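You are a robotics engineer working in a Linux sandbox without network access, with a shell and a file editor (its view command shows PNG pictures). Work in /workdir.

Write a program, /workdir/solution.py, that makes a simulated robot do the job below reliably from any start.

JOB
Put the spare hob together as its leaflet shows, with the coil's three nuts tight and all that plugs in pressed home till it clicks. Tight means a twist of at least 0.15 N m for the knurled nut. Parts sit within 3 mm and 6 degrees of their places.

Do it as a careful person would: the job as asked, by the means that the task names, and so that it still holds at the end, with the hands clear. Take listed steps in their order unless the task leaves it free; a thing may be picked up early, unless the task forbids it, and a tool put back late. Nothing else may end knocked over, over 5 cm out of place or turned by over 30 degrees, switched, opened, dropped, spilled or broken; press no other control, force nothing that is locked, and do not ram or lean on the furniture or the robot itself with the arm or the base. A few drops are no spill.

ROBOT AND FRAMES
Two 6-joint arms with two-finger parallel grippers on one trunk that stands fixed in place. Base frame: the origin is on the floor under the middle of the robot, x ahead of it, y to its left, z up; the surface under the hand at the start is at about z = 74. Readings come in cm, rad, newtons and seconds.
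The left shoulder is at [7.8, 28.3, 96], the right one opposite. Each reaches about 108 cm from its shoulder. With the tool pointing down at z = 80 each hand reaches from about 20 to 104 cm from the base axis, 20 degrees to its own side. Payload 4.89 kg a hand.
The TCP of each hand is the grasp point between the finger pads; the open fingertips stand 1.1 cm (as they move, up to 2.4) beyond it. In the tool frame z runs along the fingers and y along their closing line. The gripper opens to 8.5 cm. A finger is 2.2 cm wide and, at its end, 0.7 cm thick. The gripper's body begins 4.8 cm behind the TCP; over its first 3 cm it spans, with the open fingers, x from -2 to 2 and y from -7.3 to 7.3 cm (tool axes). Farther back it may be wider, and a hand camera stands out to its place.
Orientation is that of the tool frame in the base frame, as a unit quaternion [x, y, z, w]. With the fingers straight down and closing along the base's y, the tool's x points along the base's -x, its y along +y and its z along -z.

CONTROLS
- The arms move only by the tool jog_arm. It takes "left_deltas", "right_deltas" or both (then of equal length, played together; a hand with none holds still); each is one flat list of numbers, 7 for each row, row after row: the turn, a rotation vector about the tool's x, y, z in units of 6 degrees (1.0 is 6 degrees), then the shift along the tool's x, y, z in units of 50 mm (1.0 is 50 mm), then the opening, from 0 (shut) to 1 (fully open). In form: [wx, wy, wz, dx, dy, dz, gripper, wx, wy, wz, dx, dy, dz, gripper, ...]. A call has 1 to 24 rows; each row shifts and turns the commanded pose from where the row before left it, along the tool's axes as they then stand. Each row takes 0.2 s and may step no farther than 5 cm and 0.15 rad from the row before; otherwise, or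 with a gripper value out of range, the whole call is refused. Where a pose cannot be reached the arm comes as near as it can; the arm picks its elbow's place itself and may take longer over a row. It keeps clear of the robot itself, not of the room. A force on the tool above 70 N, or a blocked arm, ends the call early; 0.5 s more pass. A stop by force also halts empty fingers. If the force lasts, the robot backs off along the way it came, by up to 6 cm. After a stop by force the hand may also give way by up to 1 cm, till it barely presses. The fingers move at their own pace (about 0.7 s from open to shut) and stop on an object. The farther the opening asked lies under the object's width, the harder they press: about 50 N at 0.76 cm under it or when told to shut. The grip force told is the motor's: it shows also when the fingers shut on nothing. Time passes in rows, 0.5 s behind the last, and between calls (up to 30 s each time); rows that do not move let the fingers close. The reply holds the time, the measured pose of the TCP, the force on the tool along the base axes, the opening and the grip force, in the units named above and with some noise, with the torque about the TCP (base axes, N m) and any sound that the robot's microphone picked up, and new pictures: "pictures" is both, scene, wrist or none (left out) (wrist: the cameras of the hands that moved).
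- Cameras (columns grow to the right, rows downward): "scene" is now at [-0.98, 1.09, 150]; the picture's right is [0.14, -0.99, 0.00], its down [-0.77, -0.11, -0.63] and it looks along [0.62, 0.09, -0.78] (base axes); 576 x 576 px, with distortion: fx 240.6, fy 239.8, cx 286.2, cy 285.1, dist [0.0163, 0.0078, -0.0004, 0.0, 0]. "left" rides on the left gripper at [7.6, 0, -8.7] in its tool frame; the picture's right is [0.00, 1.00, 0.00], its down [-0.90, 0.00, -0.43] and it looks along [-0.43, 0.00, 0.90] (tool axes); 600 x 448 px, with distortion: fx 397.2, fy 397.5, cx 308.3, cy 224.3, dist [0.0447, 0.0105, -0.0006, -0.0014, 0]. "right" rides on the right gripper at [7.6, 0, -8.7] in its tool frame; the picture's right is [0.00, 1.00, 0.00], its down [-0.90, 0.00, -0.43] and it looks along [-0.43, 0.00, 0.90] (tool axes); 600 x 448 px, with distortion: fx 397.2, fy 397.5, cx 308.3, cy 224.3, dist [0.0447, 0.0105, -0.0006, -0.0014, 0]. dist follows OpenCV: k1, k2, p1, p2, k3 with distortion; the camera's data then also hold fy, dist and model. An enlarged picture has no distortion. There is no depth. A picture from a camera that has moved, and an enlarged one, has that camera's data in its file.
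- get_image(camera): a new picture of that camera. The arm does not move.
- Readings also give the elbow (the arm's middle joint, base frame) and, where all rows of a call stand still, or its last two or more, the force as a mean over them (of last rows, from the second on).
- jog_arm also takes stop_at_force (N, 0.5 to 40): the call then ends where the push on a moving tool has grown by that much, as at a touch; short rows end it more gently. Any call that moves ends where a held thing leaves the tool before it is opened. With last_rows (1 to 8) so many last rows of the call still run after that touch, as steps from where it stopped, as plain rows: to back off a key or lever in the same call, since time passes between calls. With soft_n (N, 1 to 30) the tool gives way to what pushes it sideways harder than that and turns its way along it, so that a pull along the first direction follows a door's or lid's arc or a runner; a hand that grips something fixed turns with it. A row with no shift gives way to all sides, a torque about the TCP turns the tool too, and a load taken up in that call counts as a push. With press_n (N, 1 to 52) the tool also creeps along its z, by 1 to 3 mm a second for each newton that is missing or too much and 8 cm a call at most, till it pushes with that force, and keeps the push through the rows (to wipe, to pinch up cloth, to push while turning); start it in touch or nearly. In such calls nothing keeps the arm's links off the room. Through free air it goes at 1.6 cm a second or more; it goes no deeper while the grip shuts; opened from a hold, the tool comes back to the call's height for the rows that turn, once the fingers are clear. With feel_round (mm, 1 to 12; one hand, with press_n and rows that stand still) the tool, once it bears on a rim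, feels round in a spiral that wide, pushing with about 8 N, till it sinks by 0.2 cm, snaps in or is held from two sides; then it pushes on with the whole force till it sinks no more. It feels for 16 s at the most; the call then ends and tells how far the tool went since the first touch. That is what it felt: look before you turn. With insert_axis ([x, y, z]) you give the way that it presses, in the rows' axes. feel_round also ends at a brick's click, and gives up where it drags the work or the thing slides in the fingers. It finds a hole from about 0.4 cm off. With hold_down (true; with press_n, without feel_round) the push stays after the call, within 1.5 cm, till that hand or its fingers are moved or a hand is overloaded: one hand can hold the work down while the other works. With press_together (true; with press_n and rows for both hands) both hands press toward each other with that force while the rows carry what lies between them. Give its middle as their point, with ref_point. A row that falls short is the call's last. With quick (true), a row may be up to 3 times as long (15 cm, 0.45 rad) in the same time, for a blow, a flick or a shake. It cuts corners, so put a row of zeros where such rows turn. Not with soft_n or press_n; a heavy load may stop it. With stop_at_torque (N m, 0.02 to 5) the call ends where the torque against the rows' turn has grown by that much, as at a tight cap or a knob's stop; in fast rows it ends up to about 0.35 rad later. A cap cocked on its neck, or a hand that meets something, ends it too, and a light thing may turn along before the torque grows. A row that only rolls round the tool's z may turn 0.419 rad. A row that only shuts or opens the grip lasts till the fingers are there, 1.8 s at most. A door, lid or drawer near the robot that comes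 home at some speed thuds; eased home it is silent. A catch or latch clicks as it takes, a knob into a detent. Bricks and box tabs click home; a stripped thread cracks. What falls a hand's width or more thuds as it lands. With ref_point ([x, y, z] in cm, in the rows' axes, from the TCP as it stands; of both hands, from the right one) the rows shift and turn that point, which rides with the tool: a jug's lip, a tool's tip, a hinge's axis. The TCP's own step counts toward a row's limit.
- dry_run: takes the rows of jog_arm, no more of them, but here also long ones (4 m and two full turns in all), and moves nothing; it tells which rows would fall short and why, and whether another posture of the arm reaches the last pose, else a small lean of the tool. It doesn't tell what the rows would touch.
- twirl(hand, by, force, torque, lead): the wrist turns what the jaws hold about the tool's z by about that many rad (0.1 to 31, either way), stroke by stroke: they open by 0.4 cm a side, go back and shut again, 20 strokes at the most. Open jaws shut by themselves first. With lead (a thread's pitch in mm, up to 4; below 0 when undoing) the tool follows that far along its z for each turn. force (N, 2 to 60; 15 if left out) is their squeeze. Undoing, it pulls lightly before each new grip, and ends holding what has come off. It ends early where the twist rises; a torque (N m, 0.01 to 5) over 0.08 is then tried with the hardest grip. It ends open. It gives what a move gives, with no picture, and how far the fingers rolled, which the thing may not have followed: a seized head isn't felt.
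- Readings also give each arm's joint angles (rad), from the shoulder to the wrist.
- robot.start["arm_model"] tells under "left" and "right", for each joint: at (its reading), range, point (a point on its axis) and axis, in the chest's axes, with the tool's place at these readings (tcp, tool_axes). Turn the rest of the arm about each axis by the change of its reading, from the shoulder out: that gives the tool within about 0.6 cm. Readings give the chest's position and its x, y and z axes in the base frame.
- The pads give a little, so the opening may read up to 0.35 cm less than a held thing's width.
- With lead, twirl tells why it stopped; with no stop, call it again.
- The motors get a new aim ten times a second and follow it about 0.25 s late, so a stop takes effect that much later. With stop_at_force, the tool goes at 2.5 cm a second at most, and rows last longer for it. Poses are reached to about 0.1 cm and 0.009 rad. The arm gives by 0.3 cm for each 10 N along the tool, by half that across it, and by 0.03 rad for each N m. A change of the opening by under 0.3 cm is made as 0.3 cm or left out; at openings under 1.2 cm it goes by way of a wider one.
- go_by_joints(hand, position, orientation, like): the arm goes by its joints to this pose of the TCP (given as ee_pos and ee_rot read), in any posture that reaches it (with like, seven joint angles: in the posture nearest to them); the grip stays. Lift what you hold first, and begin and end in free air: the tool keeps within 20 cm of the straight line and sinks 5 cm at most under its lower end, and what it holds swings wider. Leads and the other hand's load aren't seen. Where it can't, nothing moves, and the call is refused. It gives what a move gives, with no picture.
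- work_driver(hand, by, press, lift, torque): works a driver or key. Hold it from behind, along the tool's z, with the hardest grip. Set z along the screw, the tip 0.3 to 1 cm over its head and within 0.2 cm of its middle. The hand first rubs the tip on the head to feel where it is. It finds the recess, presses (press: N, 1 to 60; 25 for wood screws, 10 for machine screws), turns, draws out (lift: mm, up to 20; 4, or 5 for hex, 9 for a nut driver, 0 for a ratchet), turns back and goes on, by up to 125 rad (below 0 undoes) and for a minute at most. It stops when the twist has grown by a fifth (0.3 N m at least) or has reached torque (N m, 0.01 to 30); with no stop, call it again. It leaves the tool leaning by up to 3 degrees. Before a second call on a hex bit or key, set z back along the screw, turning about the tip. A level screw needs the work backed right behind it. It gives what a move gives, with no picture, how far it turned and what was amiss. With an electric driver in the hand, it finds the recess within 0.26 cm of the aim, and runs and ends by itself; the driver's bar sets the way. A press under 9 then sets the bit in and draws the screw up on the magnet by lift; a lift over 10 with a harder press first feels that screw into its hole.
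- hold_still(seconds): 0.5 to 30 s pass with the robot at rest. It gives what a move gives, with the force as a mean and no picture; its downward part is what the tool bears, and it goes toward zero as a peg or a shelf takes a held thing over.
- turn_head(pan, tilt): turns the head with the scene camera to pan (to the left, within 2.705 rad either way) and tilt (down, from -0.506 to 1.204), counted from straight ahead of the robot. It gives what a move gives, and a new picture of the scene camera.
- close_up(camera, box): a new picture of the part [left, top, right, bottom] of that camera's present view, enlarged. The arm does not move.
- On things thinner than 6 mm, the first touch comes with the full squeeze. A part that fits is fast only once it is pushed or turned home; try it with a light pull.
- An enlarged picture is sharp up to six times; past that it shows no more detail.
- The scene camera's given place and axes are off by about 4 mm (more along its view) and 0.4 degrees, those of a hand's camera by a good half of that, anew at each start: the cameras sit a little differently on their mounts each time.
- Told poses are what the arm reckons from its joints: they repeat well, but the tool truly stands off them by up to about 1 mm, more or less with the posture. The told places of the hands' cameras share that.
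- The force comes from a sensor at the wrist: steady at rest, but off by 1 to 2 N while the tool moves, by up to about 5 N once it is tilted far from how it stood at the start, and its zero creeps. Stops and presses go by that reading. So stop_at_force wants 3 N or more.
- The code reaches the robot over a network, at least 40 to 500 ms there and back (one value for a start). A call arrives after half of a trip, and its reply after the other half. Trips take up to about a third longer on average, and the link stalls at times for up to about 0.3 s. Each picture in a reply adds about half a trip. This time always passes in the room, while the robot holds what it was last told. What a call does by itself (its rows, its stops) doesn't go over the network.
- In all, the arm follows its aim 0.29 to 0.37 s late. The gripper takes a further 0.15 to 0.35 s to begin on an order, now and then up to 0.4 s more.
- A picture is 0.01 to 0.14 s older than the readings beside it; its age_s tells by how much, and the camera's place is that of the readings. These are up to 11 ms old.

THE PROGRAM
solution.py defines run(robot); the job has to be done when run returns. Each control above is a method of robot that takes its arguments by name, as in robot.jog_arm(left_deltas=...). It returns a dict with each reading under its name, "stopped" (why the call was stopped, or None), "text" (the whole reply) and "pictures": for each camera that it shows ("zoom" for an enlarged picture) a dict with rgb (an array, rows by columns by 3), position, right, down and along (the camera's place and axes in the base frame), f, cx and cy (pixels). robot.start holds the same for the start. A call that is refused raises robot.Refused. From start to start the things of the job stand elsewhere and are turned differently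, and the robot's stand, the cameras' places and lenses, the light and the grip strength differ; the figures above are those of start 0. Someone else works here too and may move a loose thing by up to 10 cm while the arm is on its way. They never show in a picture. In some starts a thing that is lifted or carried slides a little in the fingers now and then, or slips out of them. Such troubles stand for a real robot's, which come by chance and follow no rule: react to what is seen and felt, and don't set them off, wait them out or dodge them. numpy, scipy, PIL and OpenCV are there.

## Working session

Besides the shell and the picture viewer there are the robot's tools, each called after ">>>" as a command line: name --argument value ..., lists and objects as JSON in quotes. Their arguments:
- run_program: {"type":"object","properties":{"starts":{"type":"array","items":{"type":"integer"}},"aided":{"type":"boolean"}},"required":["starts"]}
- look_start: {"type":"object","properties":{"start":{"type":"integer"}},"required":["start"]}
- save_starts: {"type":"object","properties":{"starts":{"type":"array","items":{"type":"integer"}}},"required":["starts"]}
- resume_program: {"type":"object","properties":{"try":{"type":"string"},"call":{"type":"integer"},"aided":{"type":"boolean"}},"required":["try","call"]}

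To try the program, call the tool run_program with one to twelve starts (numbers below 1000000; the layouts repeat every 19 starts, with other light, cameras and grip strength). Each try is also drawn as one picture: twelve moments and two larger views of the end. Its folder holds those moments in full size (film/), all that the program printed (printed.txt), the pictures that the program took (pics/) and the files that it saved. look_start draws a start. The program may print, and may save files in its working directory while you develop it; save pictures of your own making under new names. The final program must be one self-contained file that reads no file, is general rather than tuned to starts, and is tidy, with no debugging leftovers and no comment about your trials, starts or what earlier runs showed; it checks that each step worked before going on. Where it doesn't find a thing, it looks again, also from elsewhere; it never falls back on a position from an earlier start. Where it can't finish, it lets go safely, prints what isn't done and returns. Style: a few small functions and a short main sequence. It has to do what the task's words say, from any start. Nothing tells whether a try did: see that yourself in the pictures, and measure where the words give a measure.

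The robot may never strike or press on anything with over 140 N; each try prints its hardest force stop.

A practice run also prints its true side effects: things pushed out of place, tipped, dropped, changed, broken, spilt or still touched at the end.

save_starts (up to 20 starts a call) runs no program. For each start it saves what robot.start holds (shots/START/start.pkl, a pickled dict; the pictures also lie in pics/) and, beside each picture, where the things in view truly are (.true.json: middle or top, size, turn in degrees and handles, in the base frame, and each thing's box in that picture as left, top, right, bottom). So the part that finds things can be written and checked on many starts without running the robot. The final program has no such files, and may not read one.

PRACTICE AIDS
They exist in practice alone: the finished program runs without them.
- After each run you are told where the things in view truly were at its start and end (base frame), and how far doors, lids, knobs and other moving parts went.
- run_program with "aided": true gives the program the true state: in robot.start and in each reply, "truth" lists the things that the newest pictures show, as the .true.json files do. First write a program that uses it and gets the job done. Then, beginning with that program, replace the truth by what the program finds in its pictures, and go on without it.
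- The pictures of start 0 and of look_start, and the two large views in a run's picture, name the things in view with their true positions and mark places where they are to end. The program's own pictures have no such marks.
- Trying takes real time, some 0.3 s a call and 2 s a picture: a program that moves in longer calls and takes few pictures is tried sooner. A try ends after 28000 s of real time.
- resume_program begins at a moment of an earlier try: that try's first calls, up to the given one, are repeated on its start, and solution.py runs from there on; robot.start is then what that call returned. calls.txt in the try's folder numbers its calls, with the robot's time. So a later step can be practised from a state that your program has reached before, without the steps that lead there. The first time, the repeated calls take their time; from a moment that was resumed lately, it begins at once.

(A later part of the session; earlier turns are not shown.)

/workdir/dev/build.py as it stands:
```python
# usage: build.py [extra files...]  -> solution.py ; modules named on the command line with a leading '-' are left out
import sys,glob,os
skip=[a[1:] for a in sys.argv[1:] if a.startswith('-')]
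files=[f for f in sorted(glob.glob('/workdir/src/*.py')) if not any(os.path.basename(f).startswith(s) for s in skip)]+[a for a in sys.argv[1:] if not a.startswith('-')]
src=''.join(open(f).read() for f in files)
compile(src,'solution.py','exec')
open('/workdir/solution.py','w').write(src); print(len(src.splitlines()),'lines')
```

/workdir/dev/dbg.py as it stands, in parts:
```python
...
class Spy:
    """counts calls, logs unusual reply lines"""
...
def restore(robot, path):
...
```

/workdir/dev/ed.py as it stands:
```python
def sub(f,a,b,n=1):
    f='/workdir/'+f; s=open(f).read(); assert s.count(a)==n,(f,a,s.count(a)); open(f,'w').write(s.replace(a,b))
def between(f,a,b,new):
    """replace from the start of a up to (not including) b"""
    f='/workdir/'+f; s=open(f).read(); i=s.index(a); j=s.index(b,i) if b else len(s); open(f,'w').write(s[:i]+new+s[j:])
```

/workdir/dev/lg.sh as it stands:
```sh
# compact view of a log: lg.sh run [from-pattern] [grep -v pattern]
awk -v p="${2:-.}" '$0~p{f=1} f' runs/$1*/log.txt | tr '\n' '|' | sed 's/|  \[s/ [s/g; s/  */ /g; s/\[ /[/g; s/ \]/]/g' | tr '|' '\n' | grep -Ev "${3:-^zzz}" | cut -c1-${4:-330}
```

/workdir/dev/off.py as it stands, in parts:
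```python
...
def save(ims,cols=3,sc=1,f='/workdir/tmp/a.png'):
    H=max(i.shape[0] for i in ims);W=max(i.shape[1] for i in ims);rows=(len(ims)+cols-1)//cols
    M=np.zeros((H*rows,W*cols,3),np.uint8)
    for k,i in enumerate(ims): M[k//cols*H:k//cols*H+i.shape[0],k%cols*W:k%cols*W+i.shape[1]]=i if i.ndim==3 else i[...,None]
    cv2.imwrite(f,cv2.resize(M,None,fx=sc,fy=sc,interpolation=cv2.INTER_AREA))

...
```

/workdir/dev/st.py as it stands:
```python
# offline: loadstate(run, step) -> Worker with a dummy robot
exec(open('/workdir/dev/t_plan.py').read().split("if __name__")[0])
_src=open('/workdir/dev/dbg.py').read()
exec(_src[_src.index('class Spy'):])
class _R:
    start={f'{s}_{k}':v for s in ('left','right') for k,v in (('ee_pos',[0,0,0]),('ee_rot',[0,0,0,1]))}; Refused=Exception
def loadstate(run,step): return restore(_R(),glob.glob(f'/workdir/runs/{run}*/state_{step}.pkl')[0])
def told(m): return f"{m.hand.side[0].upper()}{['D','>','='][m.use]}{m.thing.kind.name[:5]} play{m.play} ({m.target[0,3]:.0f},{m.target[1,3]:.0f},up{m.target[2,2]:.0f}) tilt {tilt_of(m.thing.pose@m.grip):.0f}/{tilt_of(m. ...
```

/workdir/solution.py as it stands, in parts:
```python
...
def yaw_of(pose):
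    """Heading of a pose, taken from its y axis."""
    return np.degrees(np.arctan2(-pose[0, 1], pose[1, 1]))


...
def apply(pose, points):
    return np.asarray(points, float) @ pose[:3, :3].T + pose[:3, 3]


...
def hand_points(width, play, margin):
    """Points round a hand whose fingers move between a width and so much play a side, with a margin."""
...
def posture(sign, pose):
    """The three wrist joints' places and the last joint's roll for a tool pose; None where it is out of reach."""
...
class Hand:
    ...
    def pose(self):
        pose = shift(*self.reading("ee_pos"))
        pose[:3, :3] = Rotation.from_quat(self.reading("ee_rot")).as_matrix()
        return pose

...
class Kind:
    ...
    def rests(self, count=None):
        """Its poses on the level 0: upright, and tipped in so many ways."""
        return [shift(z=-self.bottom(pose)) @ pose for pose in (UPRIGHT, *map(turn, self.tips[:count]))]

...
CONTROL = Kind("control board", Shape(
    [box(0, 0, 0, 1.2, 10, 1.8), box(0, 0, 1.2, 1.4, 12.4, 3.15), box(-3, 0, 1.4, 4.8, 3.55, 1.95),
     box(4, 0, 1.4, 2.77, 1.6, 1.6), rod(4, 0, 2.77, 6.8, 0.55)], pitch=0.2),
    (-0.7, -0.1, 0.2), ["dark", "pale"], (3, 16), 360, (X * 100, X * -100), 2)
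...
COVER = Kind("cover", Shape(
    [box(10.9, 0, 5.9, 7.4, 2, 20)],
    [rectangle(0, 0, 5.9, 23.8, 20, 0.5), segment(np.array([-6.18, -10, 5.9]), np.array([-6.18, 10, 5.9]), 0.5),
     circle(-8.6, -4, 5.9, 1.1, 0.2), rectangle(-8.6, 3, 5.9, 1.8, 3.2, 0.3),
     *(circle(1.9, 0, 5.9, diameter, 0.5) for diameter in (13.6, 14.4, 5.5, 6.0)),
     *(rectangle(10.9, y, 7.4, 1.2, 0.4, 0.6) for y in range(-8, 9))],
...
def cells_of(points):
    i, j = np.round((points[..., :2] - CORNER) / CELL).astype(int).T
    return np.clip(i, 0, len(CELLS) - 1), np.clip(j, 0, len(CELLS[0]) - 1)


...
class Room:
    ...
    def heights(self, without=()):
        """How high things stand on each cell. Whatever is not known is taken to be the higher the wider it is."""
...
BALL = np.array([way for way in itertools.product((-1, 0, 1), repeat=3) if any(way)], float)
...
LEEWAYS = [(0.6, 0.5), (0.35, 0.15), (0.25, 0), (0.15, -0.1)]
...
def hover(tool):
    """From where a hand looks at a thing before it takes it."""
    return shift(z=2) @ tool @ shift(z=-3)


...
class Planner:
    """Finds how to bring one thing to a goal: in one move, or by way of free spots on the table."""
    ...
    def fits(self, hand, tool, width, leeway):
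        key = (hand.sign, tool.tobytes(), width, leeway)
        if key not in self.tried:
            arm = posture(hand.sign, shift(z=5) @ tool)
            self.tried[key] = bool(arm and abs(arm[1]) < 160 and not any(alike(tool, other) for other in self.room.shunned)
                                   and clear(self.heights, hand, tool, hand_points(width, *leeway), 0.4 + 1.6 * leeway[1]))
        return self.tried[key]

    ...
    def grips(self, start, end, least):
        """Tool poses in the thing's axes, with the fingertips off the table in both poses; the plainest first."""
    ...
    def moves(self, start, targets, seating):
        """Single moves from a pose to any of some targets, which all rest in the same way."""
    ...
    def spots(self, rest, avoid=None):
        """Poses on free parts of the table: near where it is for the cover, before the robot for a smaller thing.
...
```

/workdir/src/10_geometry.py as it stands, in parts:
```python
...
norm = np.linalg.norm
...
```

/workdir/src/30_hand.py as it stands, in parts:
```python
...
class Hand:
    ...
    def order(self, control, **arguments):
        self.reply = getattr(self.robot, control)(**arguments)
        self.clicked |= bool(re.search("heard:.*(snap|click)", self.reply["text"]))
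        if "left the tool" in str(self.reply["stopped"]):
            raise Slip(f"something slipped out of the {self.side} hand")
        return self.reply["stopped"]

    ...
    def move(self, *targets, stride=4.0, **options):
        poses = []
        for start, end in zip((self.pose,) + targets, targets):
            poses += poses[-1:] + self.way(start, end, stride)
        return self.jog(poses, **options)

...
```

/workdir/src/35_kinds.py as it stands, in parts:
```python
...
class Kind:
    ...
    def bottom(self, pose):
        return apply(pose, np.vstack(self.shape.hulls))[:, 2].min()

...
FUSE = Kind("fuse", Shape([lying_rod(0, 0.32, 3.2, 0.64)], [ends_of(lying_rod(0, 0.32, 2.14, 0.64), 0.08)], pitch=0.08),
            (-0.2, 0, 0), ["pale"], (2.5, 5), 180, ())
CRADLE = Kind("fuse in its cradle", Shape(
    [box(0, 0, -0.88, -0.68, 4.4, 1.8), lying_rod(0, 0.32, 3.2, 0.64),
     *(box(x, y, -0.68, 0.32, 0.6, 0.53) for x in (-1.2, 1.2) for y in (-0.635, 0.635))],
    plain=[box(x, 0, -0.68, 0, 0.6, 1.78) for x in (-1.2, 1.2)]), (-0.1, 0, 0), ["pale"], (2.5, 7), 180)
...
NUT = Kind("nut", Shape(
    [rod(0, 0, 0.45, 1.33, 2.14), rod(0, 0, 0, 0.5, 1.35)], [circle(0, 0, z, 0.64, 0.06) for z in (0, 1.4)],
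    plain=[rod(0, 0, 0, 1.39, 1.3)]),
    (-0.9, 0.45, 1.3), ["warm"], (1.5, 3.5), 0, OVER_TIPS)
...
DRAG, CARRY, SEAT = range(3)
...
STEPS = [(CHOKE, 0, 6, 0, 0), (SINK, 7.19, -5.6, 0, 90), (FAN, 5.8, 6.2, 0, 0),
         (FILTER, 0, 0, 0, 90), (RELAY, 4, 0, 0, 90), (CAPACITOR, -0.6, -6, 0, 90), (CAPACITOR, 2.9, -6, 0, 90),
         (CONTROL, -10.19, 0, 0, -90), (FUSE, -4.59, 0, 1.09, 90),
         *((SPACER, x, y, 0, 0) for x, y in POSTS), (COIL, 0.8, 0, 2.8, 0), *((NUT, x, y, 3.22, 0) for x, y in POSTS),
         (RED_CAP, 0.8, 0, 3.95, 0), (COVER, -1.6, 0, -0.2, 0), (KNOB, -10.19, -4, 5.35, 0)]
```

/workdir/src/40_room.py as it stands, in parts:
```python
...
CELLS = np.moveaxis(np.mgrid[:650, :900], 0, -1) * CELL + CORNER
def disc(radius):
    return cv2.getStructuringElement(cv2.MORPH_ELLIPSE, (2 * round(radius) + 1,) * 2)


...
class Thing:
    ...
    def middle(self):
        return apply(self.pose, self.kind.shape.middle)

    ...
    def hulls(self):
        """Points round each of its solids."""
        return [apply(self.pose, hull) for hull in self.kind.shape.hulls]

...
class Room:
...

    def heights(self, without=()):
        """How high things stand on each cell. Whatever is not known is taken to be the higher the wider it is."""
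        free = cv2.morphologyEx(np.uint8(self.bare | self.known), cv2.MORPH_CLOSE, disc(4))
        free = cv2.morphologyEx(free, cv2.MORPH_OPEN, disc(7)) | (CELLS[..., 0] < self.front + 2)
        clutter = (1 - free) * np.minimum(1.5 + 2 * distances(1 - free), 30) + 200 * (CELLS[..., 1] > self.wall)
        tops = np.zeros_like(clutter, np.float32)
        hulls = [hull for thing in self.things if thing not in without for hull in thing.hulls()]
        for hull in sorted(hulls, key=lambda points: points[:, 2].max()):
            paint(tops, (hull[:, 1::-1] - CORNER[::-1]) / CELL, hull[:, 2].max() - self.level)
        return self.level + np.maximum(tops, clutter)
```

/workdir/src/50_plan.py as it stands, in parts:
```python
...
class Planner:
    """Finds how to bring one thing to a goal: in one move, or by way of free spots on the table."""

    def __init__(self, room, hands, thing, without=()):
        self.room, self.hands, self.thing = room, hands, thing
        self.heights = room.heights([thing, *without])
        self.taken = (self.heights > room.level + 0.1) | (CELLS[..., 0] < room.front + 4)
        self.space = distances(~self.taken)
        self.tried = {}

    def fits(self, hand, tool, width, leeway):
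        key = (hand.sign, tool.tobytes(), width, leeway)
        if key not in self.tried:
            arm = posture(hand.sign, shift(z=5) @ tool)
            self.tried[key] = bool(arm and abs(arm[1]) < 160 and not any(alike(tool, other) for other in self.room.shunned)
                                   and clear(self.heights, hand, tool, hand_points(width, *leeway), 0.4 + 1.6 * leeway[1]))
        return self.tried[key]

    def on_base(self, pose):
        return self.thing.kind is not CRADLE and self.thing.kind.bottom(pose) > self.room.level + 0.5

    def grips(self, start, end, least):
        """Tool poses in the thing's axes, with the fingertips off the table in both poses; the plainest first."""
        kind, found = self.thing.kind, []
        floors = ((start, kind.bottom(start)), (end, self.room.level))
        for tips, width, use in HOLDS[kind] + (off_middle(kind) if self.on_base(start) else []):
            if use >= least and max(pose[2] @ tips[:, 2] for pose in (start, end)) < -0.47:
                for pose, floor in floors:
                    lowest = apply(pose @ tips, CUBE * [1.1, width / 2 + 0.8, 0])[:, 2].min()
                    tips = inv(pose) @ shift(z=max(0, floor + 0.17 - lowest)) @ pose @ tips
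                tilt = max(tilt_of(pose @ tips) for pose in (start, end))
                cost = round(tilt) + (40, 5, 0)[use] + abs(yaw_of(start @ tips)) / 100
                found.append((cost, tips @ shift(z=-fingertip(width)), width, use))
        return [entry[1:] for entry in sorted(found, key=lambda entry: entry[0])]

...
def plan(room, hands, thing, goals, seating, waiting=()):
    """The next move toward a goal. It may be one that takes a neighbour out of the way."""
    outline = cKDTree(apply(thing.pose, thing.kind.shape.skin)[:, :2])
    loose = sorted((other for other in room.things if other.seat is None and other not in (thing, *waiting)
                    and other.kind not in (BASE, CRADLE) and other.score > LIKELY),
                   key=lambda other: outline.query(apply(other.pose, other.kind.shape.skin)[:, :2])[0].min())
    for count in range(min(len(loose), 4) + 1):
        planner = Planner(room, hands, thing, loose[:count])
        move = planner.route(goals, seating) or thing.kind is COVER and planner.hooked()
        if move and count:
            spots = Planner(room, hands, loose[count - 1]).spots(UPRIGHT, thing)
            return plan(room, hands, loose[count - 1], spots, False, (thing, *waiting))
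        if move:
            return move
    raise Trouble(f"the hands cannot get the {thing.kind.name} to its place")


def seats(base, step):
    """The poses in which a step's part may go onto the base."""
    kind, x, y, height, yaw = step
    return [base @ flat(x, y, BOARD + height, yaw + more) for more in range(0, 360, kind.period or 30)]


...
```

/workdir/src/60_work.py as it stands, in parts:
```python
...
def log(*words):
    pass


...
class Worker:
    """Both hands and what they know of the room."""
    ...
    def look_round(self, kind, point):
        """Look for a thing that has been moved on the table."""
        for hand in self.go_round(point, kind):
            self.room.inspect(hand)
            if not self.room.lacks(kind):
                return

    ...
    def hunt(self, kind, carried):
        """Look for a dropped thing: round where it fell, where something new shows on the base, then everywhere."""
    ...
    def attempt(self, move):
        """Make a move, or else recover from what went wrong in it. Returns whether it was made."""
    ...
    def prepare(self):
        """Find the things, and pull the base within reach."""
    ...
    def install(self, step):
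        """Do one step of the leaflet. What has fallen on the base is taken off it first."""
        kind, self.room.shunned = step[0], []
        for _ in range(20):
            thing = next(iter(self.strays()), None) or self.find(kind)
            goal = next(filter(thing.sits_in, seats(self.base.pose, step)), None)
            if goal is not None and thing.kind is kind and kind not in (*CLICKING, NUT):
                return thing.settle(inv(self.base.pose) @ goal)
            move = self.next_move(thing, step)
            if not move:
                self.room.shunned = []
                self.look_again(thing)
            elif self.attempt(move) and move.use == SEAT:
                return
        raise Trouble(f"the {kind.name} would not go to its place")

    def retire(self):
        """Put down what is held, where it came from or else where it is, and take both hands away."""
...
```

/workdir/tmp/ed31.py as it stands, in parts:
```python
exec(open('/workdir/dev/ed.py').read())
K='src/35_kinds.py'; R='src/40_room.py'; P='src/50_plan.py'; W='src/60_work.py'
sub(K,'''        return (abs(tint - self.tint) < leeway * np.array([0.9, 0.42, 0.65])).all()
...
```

View /workdir/tmp/a.png

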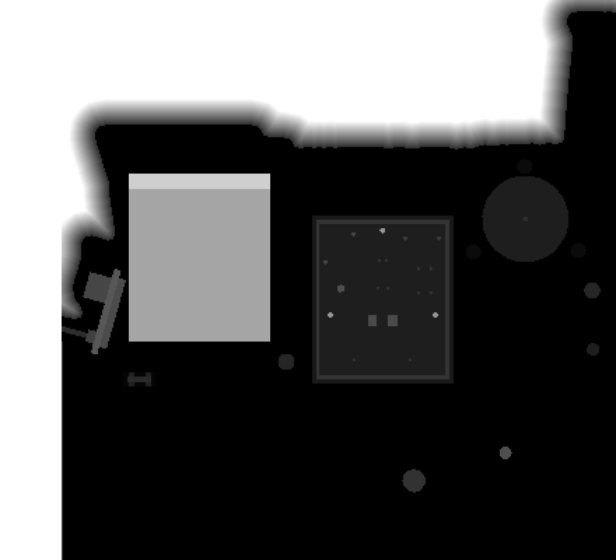

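```bash
cd /workdir; bash dev/lg.sh 023_start45 "state 7 " "^zzz" 250; bash dev/lg.sh 018_start26 "state 7 " "^zzz" 200 | head -24
```

```text
== state 7 at call 416
real 954 cpu 119
MOVE left cover 1 0.60 [83.03 39.44 80.65] [58. 34.]
sight cover 0.90 [0.02 0.13] -0.21 [s050]
grip 0.04 2.00 2.00 43.60
gripped 0.82 [0.03 0.] 0.00 [s051]
put 0.98 [0.0, 0.2, -2.6]
MOVE left control board 1 0.35 [76.17 54.77 75.2] [57.35 -20.]
sight control board 0.84 [0.04 0.06] 0.01 [s052]
grip 0.07 3.60 3.55 37.90
gripped 0.61 [0.22 -0.01] 0.00 [s053]
 #504 jog_arm stopped in row 6 (left hand): the held thing left the tool; the commanded pose is now the measured one
TROUBLE something slipped out of the left hand [76.72 49.14 83.69]
HUNTED 3 [(76.1, 56.0, 75.2, [0.0, 1.0, -0.2], 0.83)]
GAVE UP the hands cannot get the control board to its place
== state end at call 509
```

```bash
cd /workdir; cat > tmp/p7.py <<'EOF'
exec(open('/workdir/dev/st.py').read())
ims=[]
for tag in (7,'end'):
    w=loadstate('023_start45',tag); room=w.room; hands=w.hands
    c=next(t for t in room.things if t.kind is CONTROL); cov=next(t for t in room.things if t.kind is COVER)
    print(room.wall,len(room.shunned),cov.middle,yaw_of(c.pose),c.middle,c.pose[2,:3])
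    h=room.heights(); im=np.clip((h-74)*28,0,255).astype(np.uint8); ims.append(cv2.resize(im[280:560,560:720][::-1,::-1],None,fx=2,fy=2))
    P=Planner(room,hands,c,[cov]); 
    for grip,width,use in P.grips(c.pose,c.pose,0):
        tool=c.pose@grip; arm=posture(1,tool)
        if not arm: continue
        b=(arm[0][:,None]+6.7*BALL).reshape(-1,3); d=b[:,2]-P.heights[cells_of(b)]
        loc=hand_points(width,*LEEWAYS[2]); pts=apply(tool,loc); e=pts[:,2]-P.heights[cells_of(pts)]
        if d.min()>0: print('  ',width,tool[:3,2].round(2),round(arm[1]),'ball',b[:,1].max().round(1),'hand',e.min().round(2),loc[e.argmin()].round(1),pts[e.argmin()].round(1),[(P.fits(hands[0],tool,width,l),P.fits(hands[0],hover(tool),width,l)) for l in LEEWAYS[:3]])
    for rest in CONTROL.rests():
        sp=P.spots(rest); m=next(P.moves(c.pose,sp,False),None); print(len(sp),m and told(m))
save(ims,2)
EOF
python3 tmp/p7.py | sed 's/np.float64//g'; diff <(sed -n '/^def above/,/^def seats/p' runs/023_start45/solution.py) <(sed -n '/^def above/,/^def seats/p' solution.py) | head -80
```

```text
59.10000000000001 0 [83.031 39.435 80.65 ] -15.57272310151435 [76.115 54.712 75.204] [ 0.     0.985 -0.174]
   3.55 [ 0.17  0.62 -0.77] -60 ball 56.7 hand -0.63 [-1.1  2.7  2.3] [77.  56.8 75.7] [(False, True), (False, True), (False, True)]
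   3.55 [ 0.17  0.62 -0.77] 120 ball 56.7 hand -0.63 [ 1.1 -2.7  2.3] [77.  56.8 75.7] [(False, True), (False, True), (False, True)]
24 None
24 None
24 None
59.10000000000001 1 [58.   34.   80.65] 12.3348656557723 [76.143 55.993 75.204] [ 0.     0.985 -0.174]
   3.55 [-0.14  0.63 -0.77] 86 ball 58.9 hand -198.33 [1.1 1.8 2.3] [80.3 59.2 75.7] [(False, True), (False, True), (False, True)]
   3.55 [-0.14  0.63 -0.77] -94 ball 58.9 hand -198.33 [-1.1 -2.7  2.3] [81.3 59.4 75.7] [(False, True), (False, True), (False, True)]
24 None
24 None
24 None
45c45
<                                    and clear(self.heights, hand, tool, hand_points(width, *leeway)))
---
>                                    and clear(self.heights, hand, tool, hand_points(width, *leeway), 0.4 + 1.6 * leeway[1]))
58c58
<                     lowest = apply(pose @ tips, [[1.1, 0, 0], [-1.1, 0, 0]])[:, 2].min()
---
>                     lowest = apply(pose @ tips, CUBE * [1.1, width / 2 + 0.8, 0])[:, 2].min()
90c90,93
<         """Poses on free parts of the table: near where it is for the cover, before the robot for a smaller thing."""
---
>         """Poses on free parts of the table: near where it is for the cover, before the robot for a smaller thing.
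> 
>         They are farther than it now is from a thing to avoid.
>         """
95a99,103
> 
>         def apart(pose):
>             return norm((apply(pose, shape.skin) - avoid.middle)[:, :2], axis=1).min()
> 
>         least = avoid and max(avoid.kind.shape.radius + 7, apart(self.thing.pose) + 2)
100,101c108
<                 turned = [pose for pose in turned if self.has_room(pose, 1.0) and (avoid is None or norm(
<                     (apply(pose, shape.skin) - avoid.middle)[:, :2], axis=1).min() > avoid.kind.shape.radius + 7)]
---
>                 turned = [pose for pose in turned if self.has_room(pose, 1.0) and (not avoid or apart(pose) > least)]
129c136
<                     and other.kind not in (BASE, CRADLE)),
---
>                     and other.kind not in (BASE, CRADLE) and other.score > LIKELY),
```

View /workdir/tmp/a.png

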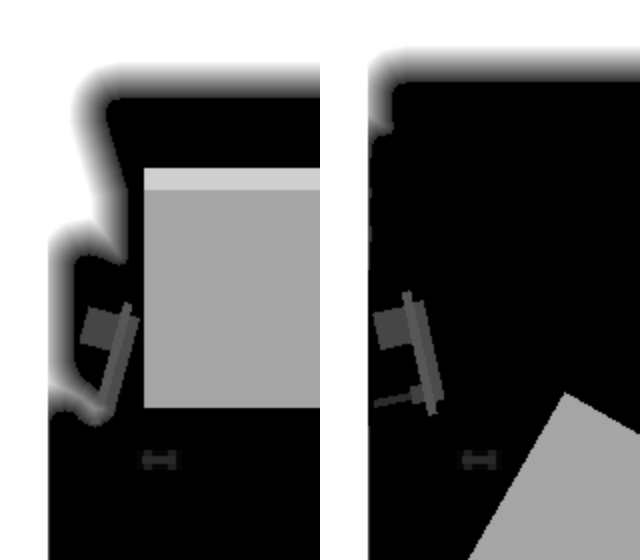

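```bash
cd /workdir; cat > dev/t_all.py <<'EOF'
# offline: plan the whole job from every saved first state; prints failures
exec(open('/workdir/dev/st.py').read())
part=int(sys.argv[1]); files=sorted(glob.glob('/workdir/runs/0*/state_0.pkl'))
if len(sys.argv)>2: files=[f for f in files if any(a in f for a in sys.argv[2:])]
for f in files[part::2] if part<2 else files:
    name=f.split('/')[3]
    try: w=restore(_R(),f)
    except Exception as e: print(name,'old',e); continue
    room,hands,base=w.room,w.hands,w.base; out=[]; t0=time.time(); n=0
    for step in STEPS:
        c=[t for t in room.things if t.kind is (CRADLE if step[0] is FUSE else step[0]) and t.seat is None]
        if not c: out.append(f'no {step[0].name}'); continue
        thing=max(c,key=lambda t:t.score); goals=seats(base.pose,step)
        if thing.kind is CRADLE: left=Thing(CRADLE,thing.pose)
        looked=False
        for k in range(9):
            try: m=plan(room,hands,thing,goals,True)
            except Trouble as e:
                if not looked and out and out[-1].startswith('n:'):
                    looked=True; room.bare|=(norm(CELLS-thing.middle[:2],axis=2)<15)&(CELLS[...,1]<room.wall-.3); out.append('LOOK'); continue
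                out.append(f'FAIL {thing.kind.name} {thing.middle.round(0)}'); break
            n+=1; m.thing.pose=m.target
            if m.thing is not thing: out.append(f'n:{m.thing.kind.name}/{thing.kind.name}')
            if m.thing is thing and m.use==SEAT: break
        else: out.append(f'LOOP {thing.kind.name}')
        thing.pose=goals[0]; thing.seat=1
        if thing.kind is CRADLE: thing.kind=FUSE; room.things.append(left)
    print(name,int(name.split('start')[1])%19,f'{time.time()-t0:.0f}s',n,*out,flush=True)
EOF
python3 dev/t_all.py 0 > tmp/p1.txt 2>&1 &  python3 dev/t_all.py 1 > tmp/p2.txt 2>&1; wait; cat tmp/p1.txt tmp/p2.txt | sort -k2,2n | cut -c1-200
```

```text
016_start0 0 1s 24 n:cover/fuse in its cradle
023_start38 0 1s 24 n:cover/fuse in its cradle
018_start20 1 1s 27 no cover
023_start39 1 1s 28
016_start2 2 1s 29
023_start40 2 2s 30 n:cover/fuse in its cradle
018_start22 3 2s 25 n:cover/control board
023_start41 3 2s 26 n:cover/control board n:cover/fuse in its cradle
018_start23 4 5s 31 n:cover/fuse in its cradle n:cover/fuse in its cradle n:cover/nut
023_start42 4 1s 28 n:cover/fuse in its cradle
018_start24 5 1s 25
023_start43 5 1s 25
018_start25 6 1s 27 no fuse no spacer
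023_start44 6 1s 28 no fuse no spacer
018_start26 7 2s 29 n:cover/control board n:cover/fuse in its cradle
023_start45 7 2s 25 FAIL control board [76. 55. 75.]
018_start27 8 1s 30
030_start46 8 1s 29
018_start28 9 2s 29 n:cover/fuse in its cradle
030_start47 9 2s 29 n:cover/fuse in its cradle
016_start10 10 2s 30 n:cover/fuse in its cradle
030_start48 10 2s 31 n:cover/fuse in its cradle
012_start11 11 1s 26
013_start11 11 1s 26
030_start49 11 1s 25 no cover
016_start12 12 2s 25 n:cover/fuse in its cradle
030_start50 12 1s 25 n:cover/fuse in its cradle
021_start32 13 1s 31
030_start51 13 1s 31
021_start33 14 1s 26 n:cover/fuse in its cradle
030_start52 14 2s 26 n:cover/fuse in its cradle
021_start34 15 3s 30 n:cover/fuse in its cradle n:cover/fuse in its cradle
030_start53 15 3s 30 n:cover/fuse in its cradle n:cover/fuse in its cradle
021_start35 16 1s 24
021_start36 17 1s 24
021_start56 18 1s 29
```

```bash
cd /workdir; cat > tmp/ed32.py <<'EOF'
exec(open('/workdir/dev/ed.py').read())
K='src/35_kinds.py'; R='src/40_room.py'; P='src/50_plan.py'; W='src/60_work.py'
sub(R,'''    def heights(self, without=()):
        """How high things stand on each cell. Whatever is not known is taken to be the higher the wider it is."""
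        free = cv2.morphologyEx(np.uint8(self.bare | self.known), cv2.MORPH_CLOSE, disc(4))
''','''    def heights(self, without=(), gone=()):
        """How high things stand on each cell, without some of them, and without others and what their shadows hide.

        Whatever is not known is taken to be the higher the wider it is.
        """
        shadows = [norm(CELLS - thing.middle[:2], axis=2) < thing.kind.shape.radius + 6 for thing in gone]
        free = cv2.morphologyEx(np.uint8(np.any([self.bare, self.known, *shadows], 0)), cv2.MORPH_CLOSE, disc(4))
''')
sub(R,'if thing not in without for hull in thing.hulls()]','if thing not in (*without, *gone) for hull in thing.hulls()]')
sub(P,'''    """Finds how to bring one thing to a goal: in one move, or by way of free spots on the table."""

    def __init__(self, room, hands, thing, without=()):
        self.room, self.hands, self.thing = room, hands, thing
        self.heights = room.heights([thing, *without])
''','''    """Finds how to bring one thing to a goal: in one move, or by way of free spots on the table.

    A thing that is hemmed in, as any on the base is, may be taken off its middle and with less room to spare.
    """

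    def __init__(self, room, hands, thing, gone=(), hemmed=False):
        self.room, self.hands, self.thing = room, hands, thing
        self.hemmed = hemmed or thing.kind is not CRADLE and thing.kind.bottom(thing.pose) > room.level + 0.5
        self.heights = room.heights([thing], gone)
''')
sub(P,'''    def on_base(self, pose):
        return self.thing.kind is not CRADLE and self.thing.kind.bottom(pose) > self.room.level + 0.5
''','''    def tight(self, pose):
        return self.hemmed and pose is self.thing.pose
''')
sub(P,'self.on_base(start)','self.tight(start)',2)
sub(P,'''    for count in range(min(len(loose), 4) + 1):
        planner = Planner(room, hands, thing, loose[:count])
''','''    for hemmed, count in itertools.product((False, True), range(min(len(loose), 4) + 1)):
        planner = Planner(room, hands, thing, loose[:count], hemmed)
''')
EOF
python3 tmp/ed32.py; python3 dev/t_all.py 2 start45 start26 start22 start41; cat > tmp/p7.py <<'EOF'
exec(open('/workdir/dev/st.py').read())
w=loadstate('023_start45','end'); room=w.room; room.shunned=[]
c=next(t for t in room.things if t.kind is CONTROL); print(told(plan(w.room,w.hands,c,seats(w.base.pose,STEPS[7]),True)))
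EOF
python3 tmp/p7.py 2>&1 | tail -1; grep -n "CONTROL:" -A3 src/35_kinds.py | head -8
```

```text
018_start22 3 2s 25 n:cover/control board
018_start26 7 2s 29 n:cover/control board n:cover/fuse in its cradle
023_start41 3 2s 26 n:cover/control board n:cover/fuse in its cradle
023_start45 7 2s 30 n:cover/control board n:cover/fuse in its cradle
L>contr play0.35 (57,-20,up-0) tilt 40/40
172:    CONTROL: holds((-3, 0, 2.8), 1.95, ACROSS) + holds((-3, 0, 3.0), 3.55, ALONG, (-100, -80, *TIPPED, 80, 100), CARRY)
173-    + holds((-3, 0, 4.8), 3.55, ALONG, (-140, -130, -120, 120, 130, 140), CARRY)
174-    + holds((-3, 0, 3.0), 1.95, ACROSS, (-45, -30, -15, 15, 30, 45), CARRY) + any_side((-3, 0, 2.4), 0, 0, 4.8),
175-    FUSE: [hold for hold in slanted((0, 0, -0.08), 0.64, ACROSS, (30,), SEAT, 0.3) if hold[0][2, 0] > 0]
--
198:CLICKING = {FILTER: (0, 0, 1.7), RELAY: (0, 0, 1.8), CAPACITOR: (0, 0, 2.2), CONTROL: (1, 0, 1.4), FUSE: (0, 0, 0.64),
199-            RED_CAP: (0, 0, 1.12), KNOB: (0, 0, 1.8)}
200-
```

```bash
cd /workdir; cat > tmp/ed33.py <<'EOF'
exec(open('/workdir/dev/ed.py').read())
W='src/60_work.py'
sub(W,'''            elif self.attempt(move) and move.use == SEAT:
                return
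''','''            elif self.attempt(move):
                if move.use == SEAT:
                    return
                if move.thing is not thing:
                    self.look_round(thing.kind, thing.middle)
''')
EOF
python3 tmp/ed33.py; cat > tmp/x.py <<'EOF'

def run(robot):
    w = Worker(Spy(robot)); w.prepare(); room = w.room
    w.tighten = lambda hand, tool: [hand.order("twirl", hand=hand.side, by=4, lead=1.0, torque=0.25)] and True
    try:
        for i in (13, 14):
            log('== invert', i)
            for rest, done in ((1, lambda p: abs(p[2, 2]) < .5), (2, lambda p: p[2, 2] < -.5)):
                for _ in range(6):
                    t = min((t for t in room.things if t.kind is NUT and t.seat is None and t.score > .7), key=lambda t: (round(t.pose[2, 2]), t.middle[0]))
                    if done(t.pose) or t.pose[2, 2] < -.5: break
                    w.attempt(plan(room, w.hands, t, Planner(room, w.hands, t).spots(NUT.rests()[rest]), False))
            log('== forget', t.pose[2, 2]); room.things.remove(t); room.dropped[NUT] = t.pose; w.hunt(NUT, t.pose)
            for u in room.things:
                if u.kind is NUT and u.seat is None and norm(u.middle - t.middle) < 6: u.score = .99; log('found', u.middle, u.pose[2, 2])
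            w.install(STEPS[i])
        print('ALL DONE')
    except (Trouble, Stuck) as e: print('GAVE UP', e); log('GAVE UP', e)
    w.retire()
EOF
python3 dev/build.py dev/dbg.py tmp/x.py
```

```text
1886 lines
```

>>> run_program --starts '[48,51,45,42]'

```text
start 48: the program ran to its end; ended at 653 s after 369 calls; force stops 0; side effects: none; picture: runs/031_start48/film.png
truly, at the start (base frame, cm): fan middle [82.3, -27.1, 74.7], turned 114.0 degrees; heat sink middle [55.4, -22.0, 75.2], turned -16.0 degrees; copper choke middle [95.0, 6.9, 74.7], turned -29.0 degrees; copper coil middle [88.5, -9.2, 74.9], turned -90.0 degrees; white spacer middle [55.9, -30.9, 75.4], turned -155.0 degrees; white spacer middle [78.5, -4.6, 75.4], turned 129.0 degrees; glass-topped cover middle [81.3, 38.7, 77.7], turned -100.0 degrees; black capacitor middle [65.5, -3.7, 74.8], turned 7.0 degrees; black capacitor middle [73.1, -23.3, 74.8], turned -95.0 degrees; blue relay middle [59.7, 15.8, 74.9], turned 17.0 degrees; yellow filter middle [67.3, -11.5, 74.6], turned 24.0 degrees; fuse middle [65.8, 47.8, 75.2], turned -90.0 degrees; control board middle [57.1, 25.6, 75.2], turned 114.0 degrees; knurled nut middle [77.1, -9.8, 74.7], turned 169.0 degrees; knurled nut middle [58.6, 2.7, 74.7], turned -178.0 degrees; red heat sensor middle [77.3, -21.2, 74.5], turned 62.0 degrees
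truly, at the end (base frame, cm): fan middle [82.3, -27.1, 74.7], turned 114.0 degrees; heat sink middle [55.4, -22.0, 75.2], turned -16.0 degrees; copper choke middle [95.0, 6.9, 74.7], turned -29.0 degrees; copper coil middle [88.5, -9.2, 74.9], turned -90.0 degrees; white spacer middle [55.9, -30.9, 75.4], turned -155.0 degrees; white spacer middle [78.5, -4.6, 75.4], turned 129.0 degrees; glass-topped cover middle [81.3, 38.7, 77.7], turned -100.0 degrees; black capacitor middle [65.5, -3.7, 74.8], turned 7.0 degrees; black capacitor middle [73.1, -23.3, 74.8], turned -95.0 degrees; blue relay middle [59.7, 15.8, 74.9], turned 17.0 degrees; yellow filter middle [67.3, -11.5, 74.6], turned 24.0 degrees; fuse middle [65.8, 47.8, 75.2], turned -90.0 degrees; control board middle [57.1, 25.6, 75.2], turned 114.0 degrees; knurled nut middle [74.8, 20.8, 79.5], turned -98.0 degrees; hob knob middle [53.6, -10.3, 74.9], turned 153.0 degrees
Trying again: something slipped out of the left hand.
ALL DONE

start 51: the program ran to its end; ended at 667 s after 398 calls; force stops 0; side effects: none; picture: runs/031_start51/film.png
truly, at the start (base frame, cm): fan middle [88.2, -25.7, 74.7], turned -103.0 degrees; heat sink middle [56.0, -23.6, 75.2], turned -33.0 degrees; copper choke middle [52.1, -9.6, 74.7], turned 160.0 degrees; copper coil middle [87.0, -10.4, 74.9], turned -100.0 degrees; white spacer middle [60.6, 12.0, 75.4], turned 37.0 degrees; white spacer middle [54.2, 0.0, 75.4], turned -68.0 degrees; white spacer middle [60.7, -2.8, 75.4], turned -166.0 degrees; glass-topped cover middle [81.4, 42.6, 77.7], turned -20.0 degrees; black capacitor middle [60.5, 19.1, 74.8], turned -53.0 degrees; black capacitor middle [74.1, -23.5, 74.8], turned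 81.0 degrees; blue relay middle [67.4, -31.6, 74.9], turned -10.0 degrees; yellow filter middle [75.2, -5.3, 74.6], turned -84.0 degrees; fuse middle [65.8, 47.8, 75.2], turned -90.0 degrees; control board middle [48.9, 30.4, 75.2], turned -163.0 degrees; knurled nut middle [68.1, -4.0, 74.7], turned -171.0 degrees; knurled nut middle [93.9, 10.6, 74.7], turned -177.0 degrees
truly, at the end (base frame, cm): fan middle [88.2, -25.7, 74.7], turned -103.0 degrees; heat sink middle [56.0, -23.6, 75.2], turned -33.0 degrees; copper choke middle [52.1, -9.6, 74.7], turned 160.0 degrees; copper coil middle [87.0, -10.4, 74.9], turned -100.0 degrees; white spacer middle [60.6, 12.0, 75.4], turned 37.0 degrees; white spacer middle [54.2, 0.0, 75.4], turned -68.0 degrees; white spacer middle [60.7, -2.8, 75.4], turned -166.0 degrees; glass-topped cover middle [81.4, 42.6, 77.7], turned -20.0 degrees; black capacitor middle [60.5, 19.1, 74.8], turned -53.0 degrees; black capacitor middle [74.1, -23.5, 74.8], turned 81.0 degrees; blue relay middle [67.4, -31.6, 74.9], turned -10.0 degrees; yellow filter middle [75.2, -5.3, 74.6], turned -84.0 degrees; fuse middle [65.8, 47.8, 75.2], turned -90.0 degrees; control board middle [48.9, 30.4, 75.2], turned -163.0 degrees; knurled nut middle [54.6, 6.3, 75.0], turned 7.0 degrees; knurled nut middle [74.7, 20.8, 79.5], turned -63.0 degrees
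Trying again: something slipped out of the left hand.
ALL DONE

start 45: the program ran to its end; ended at 449 s after 292 calls; force stops 0; side effects: none; picture: runs/031_start45/film.png
truly, at the start (base frame, cm): fan middle [65.4, -5.9, 74.7], turned -148.0 degrees; heat sink middle [53.4, -15.6, 75.2], turned 71.0 degrees; copper choke middle [60.7, -25.1, 74.7], turned -59.0 degrees; copper coil middle [89.9, -7.2, 74.9], turned -89.0 degrees; white spacer middle [77.8, -22.2, 75.4], turned 151.0 degrees; white spacer middle [55.3, -4.3, 75.4], turned 50.0 degrees; white spacer middle [94.9, -23.2, 75.4], turned 33.0 degrees; glass-topped cover middle [83.0, 39.5, 77.7], turned -90.0 degrees; black capacitor middle [68.5, -26.9, 74.8], turned -39.0 degrees; black capacitor middle [88.9, -31.1, 74.8], turned -3.0 degrees; blue relay middle [57.9, 19.9, 74.9], turned 157.0 degrees; yellow filter middle [87.7, -24.1, 74.6], turned 143.0 degrees; fuse middle [65.8, 47.8, 75.2], turned -90.0 degrees; control board middle [76.0, 54.7, 75.2], turned 164.0 degrees; knurled nut middle [68.1, 27.0, 74.7], turned 102.0 degrees; knurled nut middle [78.5, -16.7, 74.7], turned 50.0 degrees
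truly, at the end (base frame, cm): fan middle [65.4, -5.9, 74.7], turned -148.0 degrees; heat sink middle [53.4, -15.6, 75.2], turned 71.0 degrees; copper choke middle [60.7, -25.1, 74.7], turned -59.0 degrees; copper coil middle [89.9, -7.2, 74.9], turned -89.0 degrees; white spacer middle [77.8, -22.2, 75.4], turned 151.0 degrees; white spacer middle [55.3, -4.3, 75.4], turned 50.0 degrees; white spacer middle [94.9, -23.2, 75.4], turned 33.0 degrees; glass-topped cover middle [83.0, 39.5, 77.7], turned -90.0 degrees; black capacitor middle [68.5, -26.9, 74.8], turned -39.0 degrees; black capacitor middle [88.9, -31.1, 74.8], turned -3.0 degrees; blue relay middle [57.9, 19.9, 74.9], turned 157.0 degrees; yellow filter middle [87.7, -24.1, 74.6], turned 143.0 degrees; fuse middle [65.8, 47.8, 75.2], turned -90.0 degrees; control board middle [76.0, 54.7, 75.2], turned 164.0 degrees; knurled nut middle [87.0, 13.3, 79.5], turned -155.0 degrees; knurled nut middle [74.9, 20.8, 79.5], turned 179.0 degrees
ALL DONE

start 42: the program ran to its end; ended at 369 s after 235 calls; force stops 0; side effects: none; picture: runs/031_start42/film.png
truly, at the start (base frame, cm): fan middle [73.0, -9.9, 74.7], turned 122.0 degrees; heat sink middle [80.1, -33.3, 75.2], turned 68.0 degrees; copper choke middle [62.5, -7.3, 74.7], turned 111.0 degrees; copper coil middle [88.5, -7.8, 74.9], turned -95.0 degrees; white spacer middle [59.2, 10.3, 75.4], turned 168.0 degrees; white spacer middle [75.3, -1.4, 75.4], turned 132.0 degrees; white spacer middle [62.4, -26.3, 75.4], turned 34.0 degrees; glass-topped cover middle [78.9, 43.3, 77.7], turned -175.0 degrees; black capacitor middle [84.0, -21.3, 74.8], turned 158.0 degrees; black capacitor middle [67.2, -20.2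, 74.8], turned -18.0 degrees; blue relay middle [66.2, -12.6, 74.9], turned -95.0 degrees; yellow filter middle [48.1, -24.9, 74.6], turned -92.0 degrees; fuse middle [65.8, 47.8, 75.2], turned -90.0 degrees; control board middle [47.9, 34.7, 75.2], turned 164.0 degrees; knurled nut middle [54.2, 17.5, 74.7], turned 46.0 degrees; knurled nut middle [54.1, -13.7, 74.7], turned -108.0 degrees
truly, at the end (base frame, cm): fan middle [73.0, -9.9, 74.7], turned 122.0 degrees; heat sink middle [80.1, -33.3, 75.2], turned 68.0 degrees; copper choke middle [62.5, -7.3, 74.7], turned 111.0 degrees; copper coil middle [88.5, -7.8, 74.9], turned -95.0 degrees; white spacer middle [59.2, 10.3, 75.4], turned 168.0 degrees; white spacer middle [75.3, -1.4, 75.4], turned 132.0 degrees; white spacer middle [62.4, -26.3, 75.4], turned 34.0 degrees; glass-topped cover middle [78.9, 43.3, 77.7], turned -175.0 degrees; black capacitor middle [84.0, -21.3, 74.8], turned 158.0 degrees; black capacitor middle [67.2, -20.2, 74.8], turned -18.0 degrees; blue relay middle [66.2, -12.6, 74.9], turned -95.0 degrees; yellow filter middle [48.1, -24.9, 74.6], turned -92.0 degrees; fuse middle [65.8, 47.8, 75.2], turned -90.0 degrees; control board middle [47.9, 34.7, 75.2], turned 164.0 degrees; knurled nut middle [103.0, -18.5, 74.7], turned 38.0 degrees; knurled nut middle [74.8, 20.8, 79.5], turned -180.0 degrees
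ALL DONE
```

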